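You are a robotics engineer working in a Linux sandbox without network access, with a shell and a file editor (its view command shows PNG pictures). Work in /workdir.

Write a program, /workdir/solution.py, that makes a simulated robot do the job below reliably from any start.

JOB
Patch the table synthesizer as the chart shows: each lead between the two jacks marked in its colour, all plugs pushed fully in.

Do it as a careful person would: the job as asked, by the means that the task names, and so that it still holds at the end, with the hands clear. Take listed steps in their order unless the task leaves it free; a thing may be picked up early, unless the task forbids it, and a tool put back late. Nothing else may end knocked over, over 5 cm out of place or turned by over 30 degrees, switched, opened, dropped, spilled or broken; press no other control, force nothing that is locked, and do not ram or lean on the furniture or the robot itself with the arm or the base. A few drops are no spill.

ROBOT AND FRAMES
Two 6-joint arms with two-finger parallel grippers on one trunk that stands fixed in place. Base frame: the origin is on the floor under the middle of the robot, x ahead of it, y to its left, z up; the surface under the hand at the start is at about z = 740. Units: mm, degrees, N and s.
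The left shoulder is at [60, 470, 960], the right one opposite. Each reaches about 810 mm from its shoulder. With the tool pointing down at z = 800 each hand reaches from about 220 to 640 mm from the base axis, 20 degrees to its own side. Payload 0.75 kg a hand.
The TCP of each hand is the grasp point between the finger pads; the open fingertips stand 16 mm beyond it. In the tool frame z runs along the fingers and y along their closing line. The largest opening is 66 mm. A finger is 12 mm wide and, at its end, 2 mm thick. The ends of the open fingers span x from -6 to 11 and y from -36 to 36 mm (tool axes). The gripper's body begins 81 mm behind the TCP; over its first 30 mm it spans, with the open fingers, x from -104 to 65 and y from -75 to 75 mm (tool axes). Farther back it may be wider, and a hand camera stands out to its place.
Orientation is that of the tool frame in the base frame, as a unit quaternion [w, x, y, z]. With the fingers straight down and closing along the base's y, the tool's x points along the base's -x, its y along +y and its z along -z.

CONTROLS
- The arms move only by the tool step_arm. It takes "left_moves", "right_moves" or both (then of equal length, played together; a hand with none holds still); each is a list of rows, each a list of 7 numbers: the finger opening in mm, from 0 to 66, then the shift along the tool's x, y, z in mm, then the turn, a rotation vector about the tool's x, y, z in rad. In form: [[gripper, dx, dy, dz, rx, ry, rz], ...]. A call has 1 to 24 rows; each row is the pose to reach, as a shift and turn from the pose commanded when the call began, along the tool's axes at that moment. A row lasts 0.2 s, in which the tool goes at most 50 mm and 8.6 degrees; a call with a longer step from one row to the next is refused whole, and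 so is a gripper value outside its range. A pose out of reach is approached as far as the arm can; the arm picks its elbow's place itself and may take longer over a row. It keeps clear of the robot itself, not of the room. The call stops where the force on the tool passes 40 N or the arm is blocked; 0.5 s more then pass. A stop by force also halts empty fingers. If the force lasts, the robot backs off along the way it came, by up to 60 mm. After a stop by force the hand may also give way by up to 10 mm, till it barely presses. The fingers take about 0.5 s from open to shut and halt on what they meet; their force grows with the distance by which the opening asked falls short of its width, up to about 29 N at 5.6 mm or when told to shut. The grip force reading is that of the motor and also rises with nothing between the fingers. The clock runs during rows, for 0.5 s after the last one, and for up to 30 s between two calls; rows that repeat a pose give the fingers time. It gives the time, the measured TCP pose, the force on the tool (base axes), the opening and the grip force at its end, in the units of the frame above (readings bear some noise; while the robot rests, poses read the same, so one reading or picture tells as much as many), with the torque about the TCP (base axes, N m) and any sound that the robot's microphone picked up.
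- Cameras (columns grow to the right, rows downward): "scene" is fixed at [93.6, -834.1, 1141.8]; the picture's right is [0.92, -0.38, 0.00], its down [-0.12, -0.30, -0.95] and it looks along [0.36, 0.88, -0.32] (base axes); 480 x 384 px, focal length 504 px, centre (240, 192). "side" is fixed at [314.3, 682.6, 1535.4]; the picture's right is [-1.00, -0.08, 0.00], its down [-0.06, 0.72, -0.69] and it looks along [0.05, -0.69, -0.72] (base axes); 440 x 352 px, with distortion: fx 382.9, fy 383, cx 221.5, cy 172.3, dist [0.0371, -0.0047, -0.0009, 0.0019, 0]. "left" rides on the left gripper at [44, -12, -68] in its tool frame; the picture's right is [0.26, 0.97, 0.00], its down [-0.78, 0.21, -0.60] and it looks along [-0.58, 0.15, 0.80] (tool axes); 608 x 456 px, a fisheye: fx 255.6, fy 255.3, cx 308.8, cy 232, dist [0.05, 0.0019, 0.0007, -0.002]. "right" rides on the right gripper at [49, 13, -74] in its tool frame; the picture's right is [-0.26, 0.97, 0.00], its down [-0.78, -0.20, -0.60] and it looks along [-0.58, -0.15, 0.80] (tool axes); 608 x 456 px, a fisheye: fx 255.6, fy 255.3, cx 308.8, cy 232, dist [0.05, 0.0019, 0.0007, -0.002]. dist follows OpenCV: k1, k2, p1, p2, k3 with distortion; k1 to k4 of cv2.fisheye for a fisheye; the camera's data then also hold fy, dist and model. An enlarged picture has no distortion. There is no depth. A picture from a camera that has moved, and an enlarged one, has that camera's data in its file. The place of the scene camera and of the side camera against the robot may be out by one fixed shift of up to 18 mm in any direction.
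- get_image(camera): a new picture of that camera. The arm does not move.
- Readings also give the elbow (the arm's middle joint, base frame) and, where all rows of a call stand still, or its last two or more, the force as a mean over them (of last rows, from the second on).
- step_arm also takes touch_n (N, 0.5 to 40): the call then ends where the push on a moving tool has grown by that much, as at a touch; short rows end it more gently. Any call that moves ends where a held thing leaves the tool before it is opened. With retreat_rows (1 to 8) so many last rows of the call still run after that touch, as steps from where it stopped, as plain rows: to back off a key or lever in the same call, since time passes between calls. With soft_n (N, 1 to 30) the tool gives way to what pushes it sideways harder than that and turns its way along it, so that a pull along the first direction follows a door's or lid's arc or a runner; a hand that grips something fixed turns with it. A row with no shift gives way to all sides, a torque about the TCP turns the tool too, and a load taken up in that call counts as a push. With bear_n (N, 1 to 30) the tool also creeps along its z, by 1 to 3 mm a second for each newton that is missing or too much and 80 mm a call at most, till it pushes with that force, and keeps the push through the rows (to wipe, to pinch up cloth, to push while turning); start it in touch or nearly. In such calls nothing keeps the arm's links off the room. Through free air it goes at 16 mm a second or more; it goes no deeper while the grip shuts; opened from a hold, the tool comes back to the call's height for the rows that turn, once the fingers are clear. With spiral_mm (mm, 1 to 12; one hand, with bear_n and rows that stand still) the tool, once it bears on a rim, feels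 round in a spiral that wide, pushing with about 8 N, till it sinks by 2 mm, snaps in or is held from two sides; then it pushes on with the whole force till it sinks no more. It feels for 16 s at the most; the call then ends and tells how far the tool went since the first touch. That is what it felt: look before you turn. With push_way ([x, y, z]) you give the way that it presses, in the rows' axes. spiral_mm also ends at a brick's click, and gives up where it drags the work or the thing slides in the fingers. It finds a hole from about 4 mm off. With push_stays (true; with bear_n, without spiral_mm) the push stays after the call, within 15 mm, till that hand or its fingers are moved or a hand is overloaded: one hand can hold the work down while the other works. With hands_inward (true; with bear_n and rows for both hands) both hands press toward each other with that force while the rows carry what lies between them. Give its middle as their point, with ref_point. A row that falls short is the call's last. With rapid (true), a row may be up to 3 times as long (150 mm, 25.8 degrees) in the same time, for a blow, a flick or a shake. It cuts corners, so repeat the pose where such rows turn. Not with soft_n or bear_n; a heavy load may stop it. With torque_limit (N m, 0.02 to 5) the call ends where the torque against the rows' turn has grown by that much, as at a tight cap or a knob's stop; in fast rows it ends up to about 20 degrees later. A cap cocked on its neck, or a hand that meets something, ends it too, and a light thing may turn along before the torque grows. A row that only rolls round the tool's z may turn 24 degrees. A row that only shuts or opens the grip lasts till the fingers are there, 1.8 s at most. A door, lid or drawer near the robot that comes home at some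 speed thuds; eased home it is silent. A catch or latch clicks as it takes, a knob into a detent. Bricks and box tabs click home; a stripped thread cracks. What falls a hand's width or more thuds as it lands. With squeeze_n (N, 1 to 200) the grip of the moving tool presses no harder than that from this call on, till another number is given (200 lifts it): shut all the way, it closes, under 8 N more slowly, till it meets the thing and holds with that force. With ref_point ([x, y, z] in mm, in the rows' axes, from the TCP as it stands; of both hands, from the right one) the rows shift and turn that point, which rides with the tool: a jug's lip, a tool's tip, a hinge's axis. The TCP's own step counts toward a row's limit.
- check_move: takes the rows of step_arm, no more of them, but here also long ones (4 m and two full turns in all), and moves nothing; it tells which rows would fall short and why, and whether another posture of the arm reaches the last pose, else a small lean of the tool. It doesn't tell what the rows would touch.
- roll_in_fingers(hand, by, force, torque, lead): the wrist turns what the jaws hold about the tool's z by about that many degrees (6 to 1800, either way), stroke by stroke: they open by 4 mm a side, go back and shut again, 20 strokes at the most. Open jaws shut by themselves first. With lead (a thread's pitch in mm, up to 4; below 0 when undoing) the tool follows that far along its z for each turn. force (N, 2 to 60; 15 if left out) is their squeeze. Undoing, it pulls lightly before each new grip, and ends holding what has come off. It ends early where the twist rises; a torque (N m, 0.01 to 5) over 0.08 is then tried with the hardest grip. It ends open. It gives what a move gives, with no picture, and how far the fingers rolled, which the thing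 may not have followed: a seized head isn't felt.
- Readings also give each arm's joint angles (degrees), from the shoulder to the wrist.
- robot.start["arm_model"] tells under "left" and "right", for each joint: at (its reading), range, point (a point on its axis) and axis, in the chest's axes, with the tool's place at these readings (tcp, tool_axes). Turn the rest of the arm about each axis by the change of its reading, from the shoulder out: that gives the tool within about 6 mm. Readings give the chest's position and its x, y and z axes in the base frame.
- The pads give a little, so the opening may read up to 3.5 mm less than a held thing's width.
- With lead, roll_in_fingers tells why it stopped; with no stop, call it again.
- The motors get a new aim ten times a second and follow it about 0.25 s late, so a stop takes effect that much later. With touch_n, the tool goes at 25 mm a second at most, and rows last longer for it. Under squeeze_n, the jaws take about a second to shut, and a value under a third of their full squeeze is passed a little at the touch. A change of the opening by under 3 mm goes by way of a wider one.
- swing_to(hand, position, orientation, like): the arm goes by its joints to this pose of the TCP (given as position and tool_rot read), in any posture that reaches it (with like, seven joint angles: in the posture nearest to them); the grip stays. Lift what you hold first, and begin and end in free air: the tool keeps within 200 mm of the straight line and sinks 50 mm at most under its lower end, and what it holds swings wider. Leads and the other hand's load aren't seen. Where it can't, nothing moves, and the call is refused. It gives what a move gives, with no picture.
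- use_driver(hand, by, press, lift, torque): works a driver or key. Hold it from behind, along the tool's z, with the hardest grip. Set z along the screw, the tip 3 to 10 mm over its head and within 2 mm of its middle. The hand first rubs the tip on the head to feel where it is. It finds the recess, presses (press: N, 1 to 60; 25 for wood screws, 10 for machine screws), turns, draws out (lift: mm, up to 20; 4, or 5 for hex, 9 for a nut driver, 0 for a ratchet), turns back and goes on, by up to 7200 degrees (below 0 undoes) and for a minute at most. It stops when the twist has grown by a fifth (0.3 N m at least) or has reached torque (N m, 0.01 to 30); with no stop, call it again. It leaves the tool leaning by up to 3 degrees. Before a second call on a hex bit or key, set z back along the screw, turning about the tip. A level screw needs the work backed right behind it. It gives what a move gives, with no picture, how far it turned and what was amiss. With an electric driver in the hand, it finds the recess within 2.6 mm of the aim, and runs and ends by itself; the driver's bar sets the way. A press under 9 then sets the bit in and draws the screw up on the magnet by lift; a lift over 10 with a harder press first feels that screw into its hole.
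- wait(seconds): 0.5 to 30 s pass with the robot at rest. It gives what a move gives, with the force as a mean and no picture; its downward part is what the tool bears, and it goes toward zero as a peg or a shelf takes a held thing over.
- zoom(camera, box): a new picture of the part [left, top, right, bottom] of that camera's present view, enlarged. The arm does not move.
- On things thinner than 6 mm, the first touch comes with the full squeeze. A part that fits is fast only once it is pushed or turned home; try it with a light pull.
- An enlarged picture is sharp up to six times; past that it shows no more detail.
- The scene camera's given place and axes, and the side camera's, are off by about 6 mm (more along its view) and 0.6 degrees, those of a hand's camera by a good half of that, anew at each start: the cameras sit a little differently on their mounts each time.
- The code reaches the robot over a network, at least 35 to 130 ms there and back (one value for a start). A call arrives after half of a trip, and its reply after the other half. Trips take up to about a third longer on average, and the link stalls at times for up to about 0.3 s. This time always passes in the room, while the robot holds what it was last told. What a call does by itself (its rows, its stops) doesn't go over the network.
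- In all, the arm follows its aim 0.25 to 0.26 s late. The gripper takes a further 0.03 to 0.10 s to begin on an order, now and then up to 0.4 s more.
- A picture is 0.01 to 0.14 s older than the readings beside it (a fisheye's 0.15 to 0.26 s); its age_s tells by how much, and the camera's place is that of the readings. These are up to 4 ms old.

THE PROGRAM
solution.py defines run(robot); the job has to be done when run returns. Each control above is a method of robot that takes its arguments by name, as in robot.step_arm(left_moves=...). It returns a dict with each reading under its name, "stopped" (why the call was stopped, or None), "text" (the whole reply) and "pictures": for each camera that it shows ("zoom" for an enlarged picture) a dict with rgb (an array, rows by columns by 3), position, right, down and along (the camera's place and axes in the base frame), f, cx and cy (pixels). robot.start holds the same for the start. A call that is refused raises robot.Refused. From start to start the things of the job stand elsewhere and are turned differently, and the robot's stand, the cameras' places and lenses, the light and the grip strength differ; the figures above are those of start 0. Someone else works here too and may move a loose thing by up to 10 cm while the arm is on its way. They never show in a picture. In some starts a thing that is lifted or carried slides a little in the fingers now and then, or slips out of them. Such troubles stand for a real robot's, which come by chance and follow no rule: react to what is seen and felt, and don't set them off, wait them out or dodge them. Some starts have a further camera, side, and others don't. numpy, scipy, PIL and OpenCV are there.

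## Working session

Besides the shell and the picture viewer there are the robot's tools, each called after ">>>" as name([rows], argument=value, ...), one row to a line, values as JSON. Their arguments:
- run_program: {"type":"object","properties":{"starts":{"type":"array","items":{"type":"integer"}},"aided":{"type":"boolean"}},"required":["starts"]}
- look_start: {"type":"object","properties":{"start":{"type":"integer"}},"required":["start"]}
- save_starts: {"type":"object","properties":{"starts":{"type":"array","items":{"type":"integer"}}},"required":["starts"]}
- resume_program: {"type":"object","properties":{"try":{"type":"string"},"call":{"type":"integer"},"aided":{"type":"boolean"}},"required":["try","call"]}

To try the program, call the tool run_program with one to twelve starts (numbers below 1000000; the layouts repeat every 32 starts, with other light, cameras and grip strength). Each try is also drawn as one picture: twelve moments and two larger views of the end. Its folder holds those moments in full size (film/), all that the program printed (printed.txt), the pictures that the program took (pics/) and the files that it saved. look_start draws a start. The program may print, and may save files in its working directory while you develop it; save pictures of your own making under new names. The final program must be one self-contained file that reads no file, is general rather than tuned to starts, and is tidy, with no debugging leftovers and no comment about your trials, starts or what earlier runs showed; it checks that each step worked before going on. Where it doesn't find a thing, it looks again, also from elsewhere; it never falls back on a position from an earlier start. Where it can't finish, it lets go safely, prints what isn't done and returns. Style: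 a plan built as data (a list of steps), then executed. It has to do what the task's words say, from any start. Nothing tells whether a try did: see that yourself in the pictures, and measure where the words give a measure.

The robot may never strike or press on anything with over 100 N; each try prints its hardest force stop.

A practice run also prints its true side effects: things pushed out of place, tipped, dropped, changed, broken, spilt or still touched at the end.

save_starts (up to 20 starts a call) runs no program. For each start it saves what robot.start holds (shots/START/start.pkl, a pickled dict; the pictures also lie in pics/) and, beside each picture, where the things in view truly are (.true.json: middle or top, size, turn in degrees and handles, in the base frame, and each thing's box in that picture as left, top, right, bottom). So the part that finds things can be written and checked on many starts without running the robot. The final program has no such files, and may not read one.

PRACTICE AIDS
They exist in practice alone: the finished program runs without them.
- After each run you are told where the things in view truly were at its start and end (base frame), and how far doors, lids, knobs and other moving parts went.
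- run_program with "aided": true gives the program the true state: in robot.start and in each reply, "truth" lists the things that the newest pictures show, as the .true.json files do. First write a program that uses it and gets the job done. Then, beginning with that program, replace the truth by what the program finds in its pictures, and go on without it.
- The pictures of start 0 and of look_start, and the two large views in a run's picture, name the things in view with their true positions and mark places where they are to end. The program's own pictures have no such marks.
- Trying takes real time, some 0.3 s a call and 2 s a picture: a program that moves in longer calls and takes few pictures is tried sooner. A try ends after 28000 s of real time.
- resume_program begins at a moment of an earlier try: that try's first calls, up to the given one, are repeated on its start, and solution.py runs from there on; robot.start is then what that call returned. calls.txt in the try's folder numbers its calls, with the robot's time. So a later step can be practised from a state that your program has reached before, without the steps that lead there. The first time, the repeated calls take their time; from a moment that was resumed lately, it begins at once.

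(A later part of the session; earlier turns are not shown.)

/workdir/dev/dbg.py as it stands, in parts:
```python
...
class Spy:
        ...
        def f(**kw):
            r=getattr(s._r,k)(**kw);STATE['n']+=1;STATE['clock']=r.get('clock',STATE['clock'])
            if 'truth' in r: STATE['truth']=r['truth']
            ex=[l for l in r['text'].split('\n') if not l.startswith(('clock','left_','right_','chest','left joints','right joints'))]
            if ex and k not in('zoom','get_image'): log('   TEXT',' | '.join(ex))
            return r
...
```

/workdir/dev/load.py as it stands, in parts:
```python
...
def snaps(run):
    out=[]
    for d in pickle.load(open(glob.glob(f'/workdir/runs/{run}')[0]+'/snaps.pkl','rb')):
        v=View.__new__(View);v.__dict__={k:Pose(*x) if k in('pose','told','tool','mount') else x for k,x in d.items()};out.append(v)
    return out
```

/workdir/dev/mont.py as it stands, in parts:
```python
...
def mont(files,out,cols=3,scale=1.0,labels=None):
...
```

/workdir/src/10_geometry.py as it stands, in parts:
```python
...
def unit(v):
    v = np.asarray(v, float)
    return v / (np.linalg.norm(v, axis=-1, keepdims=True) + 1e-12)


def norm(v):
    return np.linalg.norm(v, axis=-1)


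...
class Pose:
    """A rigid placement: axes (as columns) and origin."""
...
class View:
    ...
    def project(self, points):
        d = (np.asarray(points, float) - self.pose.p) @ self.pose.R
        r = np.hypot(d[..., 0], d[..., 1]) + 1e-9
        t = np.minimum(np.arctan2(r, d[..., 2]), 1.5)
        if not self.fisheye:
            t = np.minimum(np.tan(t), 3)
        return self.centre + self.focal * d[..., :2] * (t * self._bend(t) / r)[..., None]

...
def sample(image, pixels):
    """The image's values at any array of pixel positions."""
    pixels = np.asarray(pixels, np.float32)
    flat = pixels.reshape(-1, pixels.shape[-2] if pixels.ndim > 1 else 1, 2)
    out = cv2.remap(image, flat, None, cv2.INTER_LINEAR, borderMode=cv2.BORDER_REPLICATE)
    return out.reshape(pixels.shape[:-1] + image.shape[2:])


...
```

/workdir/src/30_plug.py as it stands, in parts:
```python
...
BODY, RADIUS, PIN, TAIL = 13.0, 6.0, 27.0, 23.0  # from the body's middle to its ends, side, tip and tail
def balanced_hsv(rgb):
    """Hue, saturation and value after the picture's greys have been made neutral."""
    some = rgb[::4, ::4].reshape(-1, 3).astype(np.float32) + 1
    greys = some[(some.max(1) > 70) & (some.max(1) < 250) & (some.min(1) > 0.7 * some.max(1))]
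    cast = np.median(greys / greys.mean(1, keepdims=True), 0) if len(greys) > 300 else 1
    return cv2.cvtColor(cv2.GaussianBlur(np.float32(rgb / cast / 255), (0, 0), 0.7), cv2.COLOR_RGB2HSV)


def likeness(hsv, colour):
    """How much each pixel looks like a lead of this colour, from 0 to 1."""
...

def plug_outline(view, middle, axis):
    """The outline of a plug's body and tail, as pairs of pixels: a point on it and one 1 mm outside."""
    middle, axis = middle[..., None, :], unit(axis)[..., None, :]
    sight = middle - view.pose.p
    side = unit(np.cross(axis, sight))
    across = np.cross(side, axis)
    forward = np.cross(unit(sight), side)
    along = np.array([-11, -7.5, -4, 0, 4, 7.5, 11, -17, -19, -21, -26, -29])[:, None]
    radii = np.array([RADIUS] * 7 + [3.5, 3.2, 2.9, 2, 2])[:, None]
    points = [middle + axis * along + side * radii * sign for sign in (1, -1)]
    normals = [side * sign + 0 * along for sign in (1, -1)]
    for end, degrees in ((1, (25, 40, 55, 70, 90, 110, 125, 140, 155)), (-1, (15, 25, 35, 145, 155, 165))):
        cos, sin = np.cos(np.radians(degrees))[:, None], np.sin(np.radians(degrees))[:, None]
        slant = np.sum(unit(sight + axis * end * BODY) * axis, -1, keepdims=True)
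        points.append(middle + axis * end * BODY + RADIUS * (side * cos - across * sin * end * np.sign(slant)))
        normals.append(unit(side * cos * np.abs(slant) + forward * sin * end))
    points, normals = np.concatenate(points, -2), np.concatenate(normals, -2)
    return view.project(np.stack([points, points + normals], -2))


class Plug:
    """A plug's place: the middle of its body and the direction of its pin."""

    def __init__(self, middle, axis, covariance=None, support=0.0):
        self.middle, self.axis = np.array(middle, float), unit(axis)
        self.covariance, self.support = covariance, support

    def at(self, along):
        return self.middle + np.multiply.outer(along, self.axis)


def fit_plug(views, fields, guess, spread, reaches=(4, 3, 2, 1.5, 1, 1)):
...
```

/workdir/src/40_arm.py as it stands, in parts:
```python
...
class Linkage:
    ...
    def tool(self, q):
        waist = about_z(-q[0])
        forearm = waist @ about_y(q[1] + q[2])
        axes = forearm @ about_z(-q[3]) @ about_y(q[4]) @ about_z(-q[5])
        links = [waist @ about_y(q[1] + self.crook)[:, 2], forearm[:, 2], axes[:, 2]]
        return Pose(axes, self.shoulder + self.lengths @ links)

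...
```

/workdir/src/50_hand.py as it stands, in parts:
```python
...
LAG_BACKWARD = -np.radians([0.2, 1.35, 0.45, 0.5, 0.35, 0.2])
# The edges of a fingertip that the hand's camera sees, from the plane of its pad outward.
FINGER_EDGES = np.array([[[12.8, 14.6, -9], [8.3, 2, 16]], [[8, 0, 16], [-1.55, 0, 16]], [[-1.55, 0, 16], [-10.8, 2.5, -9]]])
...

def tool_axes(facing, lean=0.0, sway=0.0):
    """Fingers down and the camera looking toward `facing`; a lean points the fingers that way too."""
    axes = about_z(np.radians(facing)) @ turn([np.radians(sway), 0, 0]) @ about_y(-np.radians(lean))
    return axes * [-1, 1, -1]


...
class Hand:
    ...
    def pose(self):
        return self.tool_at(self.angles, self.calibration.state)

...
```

View /workdir/view/a.png

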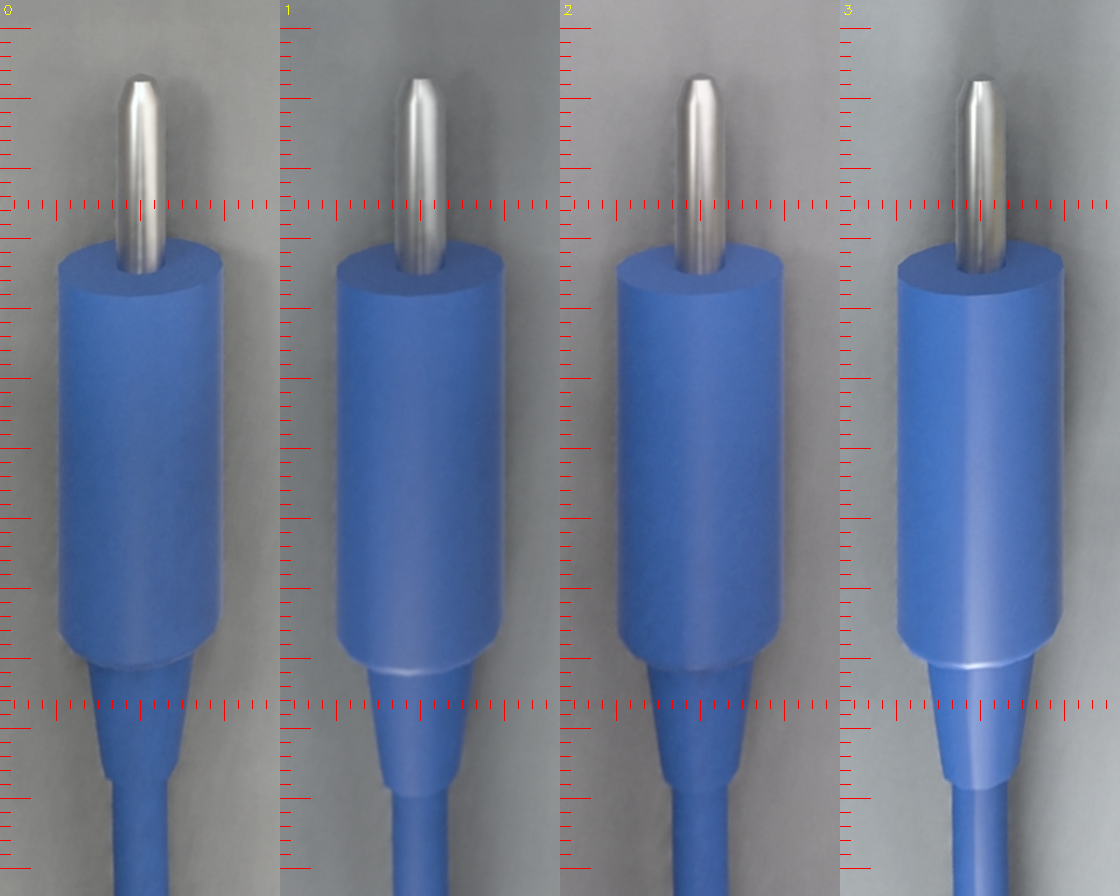

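```bash
cd /workdir && cat > src/25_gripper.py <<'E'
# ---------------------------------------------------------------- the gripper's shape (tool axes)

GRIP = np.array([3.0, 0.0, 11.0])  # where the axis of a held plug passes between the pads
# The edges of a fingertip that the hand's camera sees; y counts from the pad outward.
FINGER_EDGES = np.array([[[12.8, 14.6, -9], [8.3, 2, 16]], [[8, 0, 16], [-1.55, 0, 16]],
                         [[-1.55, 0, 16], [-10.8, 2.5, -9]]])
# A finger as tapered blocks, each given by its two end faces: z, the range of x, the range of y.
FINGER = [[(16, -1.55, 8.2, 0, 2), (-35, -20.5, 18, 5.1, 27.5)],
          [(-35, -21, 24, 5.1, 30), (-72, -31, 30, 6, 34)]]


def corners(block):
    return np.array([(x, y, face[0]) for face in block for x in face[1:3] for y in face[3:]], float)


def finger_mask(view, tool, gap, sides=(1, -1)):
    """The pixels that the fingers cover."""
    mask = np.zeros(view.rgb.shape[:2], np.uint8)
    for side in sides:
        for block in FINGER:
            points = tool((corners(block) + [0, gap / 2, 0]) * [1, side, 1])
            pixels = view.project(np.linspace(points[:, None], points[None], 5).reshape(-1, 3))
            cv2.fillConvexPoly(mask, cv2.convexHull(np.int32(pixels)), 1)
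    return cv2.dilate(mask, np.ones((3, 3)), iterations=int(view.focal[0] / 120)) > 0


E
python3 - <<'E'
s=open('/workdir/src/50_hand.py').read()
a=s.index('# The edges of a fingertip');b=s.index('\n\ndef tool_axes')
open('/workdir/src/50_hand.py','w').write(s[:a]+s[b:])
s=open('/workdir/src/30_plug.py').read()
s=s.replace("for end, degrees in ((1, (25, 40, 55, 70, 90, 110, 125, 140, 155)), (-1, (15, 25, 35, 145, 155, 165))):","for end, degrees in ((1, (20, 32, 45, 58, 122, 135, 148, 160)), (-1, (20, 30, 40, 140, 150, 160))):")
s=s.replace("middle + axis * end * BODY + RADIUS","middle + axis * (0.3 + 12.7 * end) + RADIUS").replace("[3.5, 3.2, 2.9, 2, 2]","[3.45, 3.15, 2.9, 2, 2]")
open('/workdir/src/30_plug.py','w').write(s)
E
cat > dev/t3.py <<'E'
from dev.load import *
from dev.t_find import draw
ims=[]
def gam(v): return (255*(v.rgb[...,::-1]/255)**.6).astype(np.uint8).copy()
for s in (14,2,29,19):
    V=snaps(f'009_start{s}');th=90
    for v in V:
        im=gam(v)
        if v.fisheye:
            if s==14 and v.n in(12,22,5):
                cv2.drawContours(im,cv2.findContours(np.uint8(finger_mask(v,v.tool,v.gap)),1,1)[0],-1,(0,255,0));ims.append(im)
            continue
        if v.gap>13: continue
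        v.pose=v.mount;f=likeness(balanced_hsv(v.rgb),'blue');m=finger_mask(v,Pose(),v.gap,(-1,));f[m]=np.nan
        p=fit_plug([v],[f],Plug(GRIP,[np.sin(np.radians(th)),0,np.cos(np.radians(th))]),[4,.5,4,.3,.05,.3])
        th=np.degrees(np.arctan2(p.axis[0],p.axis[2]));print(s,v.n,p.middle,'th %.1f'%th,p.axis,'tip',p.at(PIN),'%.2f'%p.support,np.sqrt(np.diag(p.covariance)))
        if s==14 and v.n in(20,32,44):
            cv2.drawContours(im,cv2.findContours(np.uint8(m),1,1)[0],-1,(0,255,0))
            for u in plug_outline(v,p.middle,p.axis): cv2.line(im,np.int32(u[0]),np.int32(u[1]),(0,0,255))
            cv2.circle(im,np.int32(v.project(p.at(PIN))),2,(0,0,255),-1);ims.append(im)
mont(ims,'view/a.png',3,1)
E
python3 -m dev.t3
```

```text
14 20 [ 0.83  0.1  10.18] th 95.4 [ 1.   -0.03 -0.09] tip [27.7  -0.76  7.67] 0.45 [0.79 0.31 1.67 0.29 0.01 0.07]
14 23 [ 0.7   0.08 10.27] th 94.8 [ 1.   -0.03 -0.08] tip [27.59 -0.76  8.  ] 0.58 [0.81 0.31 1.71 0.29 0.01 0.07]
14 26 [ 0.8  -0.03 10.22] th 92.2 [ 1.   -0.02 -0.04] tip [27.78 -0.48  9.2 ] 0.63 [0.71 0.29 1.55 0.3  0.01 0.07]
14 29 [0.34 0.05 9.56] th 80.2 [ 0.99 -0.01  0.17] tip [26.95 -0.18 14.14] 0.70 [0.27 0.16 0.69 0.3  0.01 0.08]
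14 32 [-0.25  0.41  9.75] th 79.2 [ 0.98 -0.01  0.19] tip [26.27  0.27 14.78] 0.47 [0.47 0.25 1.21 0.3  0.02 0.11]
14 35 [0.88 0.27 9.01] th 57.6 [ 0.84 -0.    0.54] tip [23.69  0.19 23.46] 0.41 [0.49 0.19 1.06 0.27 0.01 0.16]
14 40 [ 2.25 -0.03  4.95] th 45.8 [ 0.72 -0.    0.7 ] tip [21.62 -0.11 23.76] 0.73 [0.23 0.13 0.46 0.22 0.01 0.21]
14 44 [ 2.2  -0.07  5.01] th 46.3 [0.72 0.01 0.69] tip [21.71  0.12 23.68] 0.74 [0.27 0.14 0.59 0.22 0.01 0.21]
2 20 [ 2.69  0.25 10.6 ] th 91.9 [ 1.   -0.01 -0.03] tip [29.67  0.01  9.7 ] 0.58 [0.43 0.21 1.1  0.3  0.01 0.06]
2 23 [3.11 0.07 9.71] th 93.3 [ 1.   -0.01 -0.06] tip [30.06 -0.2   8.14] 0.66 [0.51 0.24 1.26 0.3  0.01 0.07]
2 26 [ 3.4  -0.05  9.02] th 95.1 [ 1.   -0.01 -0.09] tip [30.29 -0.46  6.63] 0.71 [0.46 0.2  1.09 0.3  0.01 0.06]
2 29 [3.3  0.06 9.32] th 92.5 [ 1.   -0.01 -0.04] tip [30.27 -0.24  8.13] 0.66 [0.42 0.19 1.04 0.3  0.01 0.06]
2 32 [3.78 0.11 7.92] th 69.8 [ 0.94 -0.01  0.35] tip [29.12 -0.15 17.24] 0.72 [0.36 0.13 0.5  0.28 0.01 0.11]
2 35 [ 4.96 -0.2   5.64] th 60.7 [ 0.87 -0.    0.49] tip [28.5  -0.24 18.87] 0.66 [0.22 0.12 0.46 0.26 0.01 0.15]
2 40 [ 4.15 -0.02  7.21] th 58.6 [ 0.85 -0.    0.52] tip [27.21 -0.16 21.26] 0.76 [0.2  0.12 0.47 0.26 0.01 0.16]
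2 44 [ 4.22 -0.01  7.04] th 57.3 [0.84 0.01 0.54] tip [26.95  0.18 21.62] 0.79 [0.21 0.12 0.51 0.25 0.01 0.17]
29 20 [ 0.84  0.14 11.2 ] th 93.4 [ 1.   -0.01 -0.06] tip [27.79 -0.16  9.57] 0.62 [0.6  0.19 1.37 0.3  0.01 0.07]
29 23 [ 1.23  0.05 10.61] th 95.6 [ 1.   -0.02 -0.1 ] tip [28.1  -0.46  7.96] 0.69 [0.64 0.22 1.45 0.3  0.01 0.07]
29 26 [ 1.54  0.02 10.05] th 96.5 [ 0.99 -0.02 -0.11] tip [28.35 -0.64  6.98] 0.67 [0.62 0.19 1.38 0.29 0.01 0.07]
29 29 [ 1.6  -0.02  9.42] th 95.9 [ 0.99 -0.03 -0.1 ] tip [28.44 -0.89  6.63] 0.68 [0.6  0.18 1.33 0.29 0.01 0.07]
29 32 [1.62 0.24 7.95] th 101.2 [ 0.98 -0.01 -0.19] tip [28.1   0.05  2.69] 0.31 [0.85 0.32 1.73 0.29 0.01 0.09]
29 35 [2.14 0.16 5.92] th 89.1 [ 1.   -0.    0.02] tip [29.13  0.05  6.35] 0.40 [0.66 0.3  1.58 0.3  0.02 0.1 ]
29 40 [-0.62  0.39 13.07] th 86.4 [ 1.   -0.02  0.06] tip [26.32 -0.04 14.78] 0.47 [0.52 0.21 1.26 0.3  0.01 0.08]
29 44 [-0.41  0.44 12.89] th 78.1 [ 0.98 -0.01  0.21] tip [26.01  0.13 18.46] 0.55 [0.33 0.14 0.84 0.29 0.01 0.1 ]
19 20 [0.76 0.08 9.77] th 90.9 [ 1.   -0.02 -0.02] tip [27.75 -0.52  9.34] 0.50 [0.55 0.24 1.32 0.3  0.01 0.07]
19 23 [ 0.51  0.22 10.37] th 88.8 [ 1.   -0.    0.02] tip [27.5   0.14 10.95] 0.73 [0.41 0.19 1.   0.3  0.01 0.06]
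19 26 [1.2  0.07 9.08] th 93.2 [ 1.   -0.02 -0.06] tip [28.15 -0.52  7.57] 0.70 [0.63 0.26 1.43 0.3  0.01 0.07]
19 29 [0.73 0.19 9.21] th 85.1 [ 1.   -0.01  0.09] tip [27.62 -0.2  11.52] 0.75 [0.33 0.15 0.84 0.3  0.01 0.07]
19 32 [0.79 0.29 9.44] th 81.5 [ 0.99 -0.01  0.15] tip [27.49  0.08 13.45] 0.42 [0.36 0.19 0.96 0.3  0.01 0.09]
19 35 [ 3.25 -0.16  4.12] th 80.1 [ 0.98 -0.04  0.17] tip [29.82 -1.25  8.77] 0.54 [0.22 0.12 0.6  0.29 0.02 0.09]
19 40 [ 0.55  0.56 10.8 ] th 83.3 [ 0.99 -0.03  0.12] tip [27.35 -0.27 13.93] 0.53 [0.31 0.15 0.87 0.29 0.01 0.09]
19 44 [ 0.78  0.49 10.26] th 86.5 [ 1.   -0.03  0.06] tip [27.72 -0.35 11.89] 0.51 [0.4  0.18 1.06 0.29 0.01 0.07]
```

View /workdir/view/a.png

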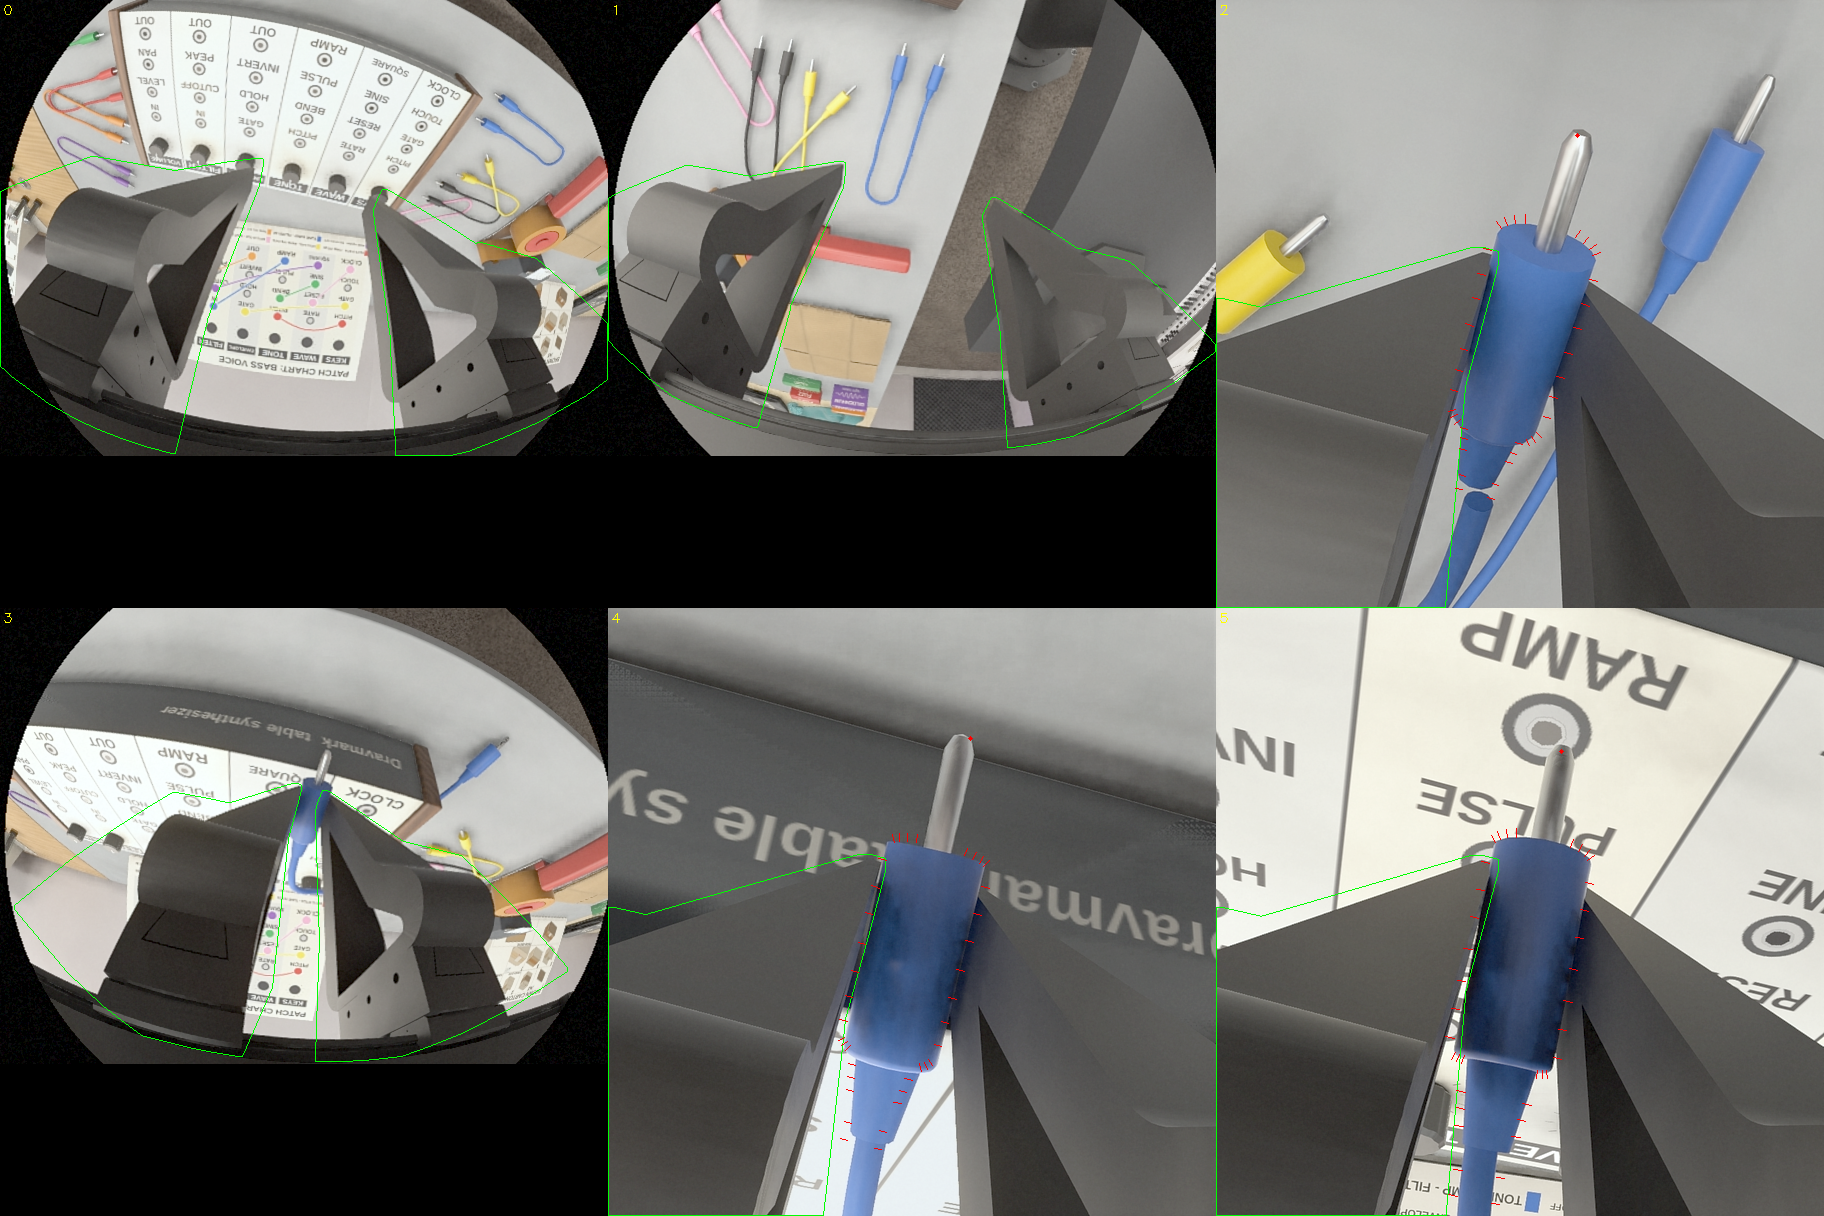

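```bash
cd /workdir && cat > src/32_held.py <<'E'
def fine_outline(view, middle, axis):
    """Like plug_outline, for a plug so near that its pin and the steps of its body show."""
    sides = ([(a, 1.75) for a in np.linspace(17, 24.5, 7)] + [(26, 1.3)] + [(a, RADIUS) for a in np.linspace(-11, 12, 10)]
             + [(a, 5.82 + 0.14 * a) for a in np.linspace(-22, -16, 5)])
    rims = [(PIN, 0.9, 1, (50, 75, 105, 130)), (BODY, RADIUS, 1, (20, 30, 40, 50, 60, 120, 130, 140, 150, 160)),
            (-12.3, RADIUS, -1, (15, 25, 35, 45, 135, 145, 155, 165)), (-TAIL, 2.6, -1, (25, 155))]
    return turned_outline(view, middle, axis, sides, rims)


def edge_profiles(image, pairs, reach, step):
    """How sharply the image changes across the outline, from `reach` mm inside it to as far outside."""
    places = np.arange(-reach - step, reach + 1.5 * step, step)
    profile = sample(image, pairs[..., :1, :] + (pairs[..., 1:, :] - pairs[..., :1, :]) * places[:, None])
    change = norm(profile[..., 2:, :] - profile[..., :-2, :])
    return change / (change + 0.06), places[1:-1]


E
python3 - <<'E'
s=open('/workdir/src/30_plug.py').read()
a=s.index('def plug_outline');b=s.index('class Plug')
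s=s[:a]+'''def turned_outline(view, middle, axis, sides, rims):
    """The outline of a turned part, as pairs of pixels: a point on it and one 1 mm outside.

    Sides are (place along the axis, radius); rims also tell which way they face and at what angles to sample.
    """
    middle, axis = middle[..., None, :], unit(axis)[..., None, :]
    sight = middle - view.pose.p
    side = unit(np.cross(axis, sight))
    across, forward = np.cross(side, axis), np.cross(unit(sight), side)
    along, radii = np.transpose(sides)[..., None]
    points = [middle + axis * along + side * radii * sign for sign in (1, -1)]
    normals = [side * sign + 0 * along for sign in (1, -1)]
    for place, radius, facing, degrees in rims:
        cos, sin = np.cos(np.radians(degrees))[:, None], np.sin(np.radians(degrees))[:, None]
        slant = np.sum(unit(sight + axis * place) * axis, -1, keepdims=True)
        points.append(middle + axis * place + radius * (side * cos - across * sin * facing * np.sign(slant)))
        normals.append(unit(side * cos * np.abs(slant) + forward * sin * facing))
    points, normals = np.concatenate(points, -2), np.concatenate(normals, -2)
    return view.project(np.stack([points, points + normals], -2))


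def plug_outline(view, middle, axis):
    sides = [(a, RADIUS) for a in np.linspace(-11, 11, 7)] + [(-17, 3.45), (-19, 3.15), (-21, 2.9), (-26, 2), (-29, 2)]
    rims = [(BODY, RADIUS, 1, (20, 32, 45, 58, 122, 135, 148, 160)), (-12.3, RADIUS, -1, (20, 30, 40, 140, 150, 160))]
    return turned_outline(view, middle, axis, sides, rims)


'''+s[b:]
open('/workdir/src/30_plug.py','w').write(s)
E
cat > dev/t4.py <<'E'
from dev.load import *
def gam(v): return (255*(v.rgb[...,::-1]/255)**.6).astype(np.uint8).copy()
def unpack(x):
    # x: along, pivot offset, y, theta, wobble
    x=np.asarray(x);a=np.stack([np.sin(x[...,3]),x[...,4],np.cos(x[...,3])],-1);n=np.stack([a[...,2],0*a[...,0],-a[...,0]],-1)
    return np.array([8.3,0,11])+a*x[...,:1]+n*x[...,1:2]+np.array([0,1,0])*x[...,2:3],a
def held(v,mean,sd,rng):
    img=np.sqrt(np.float32(v.rgb)/255);ppm=v.focal[0]/90
    X=mean+sd*rng.normal(size=(3000,5))
    def score(X,im,w):
        pr=fine_outline(v,*unpack(X));d=(pr[...,1,:]-pr[...,0,:])*w
        c=norm(sample(im,pr[...,0,:]+d)-sample(im,pr[...,0,:]-d))
        return (c/(c+.1)).mean(-1)-.002*(((X-mean)/sd)**2).sum(-1)
    for w,keep in ((.6,150),(.5,100),(.4,80),(.3,60),(.25,50),(.2,40),(.15,40),(.15,30),(.12,30),(.12,30),(.12,20)):
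        im=cv2.GaussianBlur(img,(0,0),w*ppm*.7)
        s=score(X,im,w);o=np.argsort(-s)[:keep];E=X[o]
        i=rng.integers(keep,size=(3,600));X=np.r_[E,E[i[0]]+(E[i[1]]-E[i[2]])*rng.uniform(.1,.8,(600,1))]
    return E[:5].mean(0),s[o[0]]
if __name__=='__main__':
  ims=[]
  for s in (14,2,29,19):
    V=snaps(f'009_start{s}')
    for v in V:
        if v.fisheye or v.gap>13 or v.n<23: continue
        v.pose=v.mount;im=gam(v)
        for k in range(2):
            t=time.time();x,sc=held(v,np.array([-6,0,0,np.radians(90 if v.n<29 else 55),0]),np.array([3,2,.4,.3,.02]),np.random.default_rng(k));p=Plug(*unpack(x))
            print(s,v.n,x*[1,1,1,57.3,57.3],'tip',p.at(PIN),'%.3f %.2fs'%(sc,time.time()-t),end='   ')
        print()
        if v.n in(23,35,44):
            for u in fine_outline(v,p.middle,p.axis): cv2.line(im,np.int32(u[0]*16),np.int32(u[1]*16),(0,0,255),1,cv2.LINE_AA,4)
            ims.append(im[80:580,180:460])
  mont(ims,'view/a.png',6,1.1)
E
python3 -m dev.t4
```

```text
14 23 [-8.18 -0.71  0.19 87.59 -0.07] tip [27.07  0.16 12.51] 0.655 0.21s   14 23 [-8.19 -0.73  0.2  87.67 -0.09] tip [27.06  0.16 12.5 ] 0.655 0.19s   
14 26 [-7.75  0.53 -0.04 89.26 -0.17] tip [27.56 -0.1  10.72] 0.582 0.19s   14 26 [-7.73  0.58 -0.05 89.37 -0.19] tip [27.58 -0.12 10.63] 0.582 0.19s   
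14 29 [-7.85  0.43  0.01 77.48  0.01] tip [27.09  0.01 14.73] 0.651 0.21s   14 29 [-7.85  0.44  0.01 77.54  0.  ] tip [27.09  0.01 14.7 ] 0.651 0.21s   
14 32 [-8.3   0.82 -0.03 62.23 -0.05] tip [25.23 -0.04 18.99] 0.645 0.21s   14 32 [-8.31  0.84 -0.03 62.22 -0.04] tip [25.23 -0.04 18.98] 0.645 0.21s   
14 35 [-8.58  1.06 -0.07 48.2   0.17] tip [22.74 -0.01 22.5 ] 0.661 0.21s   14 35 [-8.57  1.03 -0.07 48.15  0.17] tip [22.72 -0.01 22.53] 0.661 0.20s   
14 40 [-8.58  0.95 -0.07 48.63  0.01] tip [22.75 -0.06 22.46] 0.698 0.21s   14 40 [-8.58  0.93 -0.06 48.69  0.01] tip [22.75 -0.06 22.46] 0.697 0.20s   
14 44 [-8.91  1.4  -0.12 47.55  0.11] tip [22.6  -0.08 22.18] 0.710 0.18s   14 44 [-8.91  1.41 -0.12 47.65  0.11] tip [22.62 -0.08 22.14] 0.710 0.18s   
2 23 [-5.82 -0.32  0.32 87.46  0.49] tip [29.44  0.5  12.26] 0.632 0.18s   2 23 [-5.78 -0.22  0.3  87.56  0.45] tip [29.49  0.47 12.13] 0.632 0.19s   
2 26 [-5.23  1.52 -0.01 90.78  0.09] tip [30.05  0.03  9.18] 0.637 0.18s   2 26 [-5.25  1.48 -0.   90.7   0.09] tip [30.03  0.03  9.25] 0.637 0.18s   
2 29 [-5.29  1.34  0.06 90.16 -0.16] tip [30.01 -0.    9.6 ] 0.602 0.18s   2 29 [-5.15  1.38  0.03 88.53  0.2 ] tip [30.18  0.11 10.19] 0.605 0.19s   
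2 32 [-5.55  0.49  0.15 67.26 -0.05] tip [28.27  0.13 18.84] 0.628 0.19s   2 32 [-5.55  0.5   0.15 67.24 -0.04] tip [28.27  0.14 18.84] 0.628 0.19s   
2 35 [-5.57  1.76 -0.06 58.84  0.3 ] tip [27.55  0.06 20.59] 0.622 0.19s   2 35 [-5.53  1.84 -0.07 59.36  0.24] tip [27.71  0.02 20.36] 0.623 0.18s   
2 40 [-5.55  1.11  0.05 56.9   0.45] tip [26.87  0.22 21.79] 0.669 0.18s   2 40 [-5.55  1.09  0.05 57.    0.43] tip [26.88  0.21 21.77] 0.669 0.19s   
2 44 [-5.52  1.09  0.05 56.44  0.43] tip [26.8   0.22 21.97] 0.655 0.18s   2 44 [-5.51  1.08  0.05 56.44  0.44] tip [26.8   0.22 21.98] 0.655 0.19s   
29 23 [-7.82 -1.3   0.19 89.08 -0.45] tip [27.46  0.04 12.61] 0.637 0.19s   29 23 [-7.81 -1.26  0.19 89.14 -0.45] tip [27.47  0.04 12.55] 0.637 0.18s   
29 26 [-7.64 -0.99  0.14 89.22 -0.45] tip [27.64 -0.01 12.25] 0.623 0.18s   29 26 [-7.63 -0.94  0.14 89.29 -0.45] tip [27.66 -0.02 12.19] 0.623 0.18s   
29 29 [-7.75 -1.43  0.21 85.81 -0.63] tip [27.39 -0.   13.83] 0.615 0.20s   29 29 [-7.76 -1.42  0.21 85.85 -0.63] tip [27.39 -0.   13.81] 0.615 0.20s   
29 32 [-7.43 -1.2   0.16 74.22 -0.83] tip [26.8  -0.13 17.48] 0.630 0.19s   29 32 [-7.43 -1.14  0.15 74.38 -0.85] tip [26.84 -0.14 17.36] 0.630 0.19s   
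29 35 [-7.41 -0.99  0.18 57.91 -0.01] tip [24.37  0.18 22.24] 0.651 0.19s   29 35 [-7.41 -0.99  0.19 57.88  0.01] tip [24.37  0.19 22.26] 0.651 0.19s   
29 40 [-7.54 -0.34  0.07 58.92 -0.43] tip [24.79 -0.08 21.34] 0.685 0.18s   29 40 [-7.52 -0.37  0.07 58.85 -0.42] tip [24.77 -0.07 21.39] 0.684 0.18s   
29 44 [-7.35 -1.32  0.24 56.32 -0.12] tip [23.92  0.2  23.  ] 0.666 0.18s   29 44 [-7.35 -1.34  0.24 56.31 -0.11] tip [23.9   0.21 23.02] 0.666 0.19s   
19 23 [-7.66 -0.02  0.23 85.21  0.02] tip [27.57  0.24 12.63] 0.681 0.18s   19 23 [-7.71 -0.02  0.25 86.05 -0.16] tip [27.54  0.19 12.35] 0.684 0.19s   
19 26 [-7.57  1.06  0.07 89.13 -0.56] tip [27.74 -0.11 10.23] 0.594 0.18s   19 26 [-7.6   1.    0.08 89.02 -0.54] tip [27.71 -0.1  10.34] 0.594 0.18s   
19 29 [-7.54  1.39  0.09 82.72 -0.34] tip [27.77 -0.03 12.09] 0.596 0.19s   19 29 [-7.53  1.43  0.09 82.74 -0.32] tip [27.79 -0.02 12.05] 0.597 0.18s   
19 32 [-7.87  0.54  0.15 59.48  0.24] tip [25.05  0.23 20.25] 0.645 0.18s   19 32 [-7.87  0.71  0.16 59.8   0.3 ] tip [25.19  0.26 20.01] 0.645 0.18s   
19 35 [-8.23  1.14  0.07 47.89  0.6 ] tip [22.99  0.26 22.74] 0.650 0.18s   19 35 [-8.24  1.14  0.07 47.77  0.61] tip [22.96  0.27 22.77] 0.650 0.18s   
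19 40 [-8.23  1.42  0.03 50.17  0.12] tip [23.62  0.07 21.93] 0.692 0.18s   19 40 [-8.23  1.41  0.03 50.13  0.13] tip [23.6   0.07 21.95] 0.692 0.21s   
19 44 [-8.22  1.05  0.07 47.92  0.41] tip [22.94  0.2  22.81] 0.657 0.20s   19 44 [-8.22  1.04  0.07 47.86  0.41] tip [22.93  0.2  22.83] 0.657 0.18s   
```

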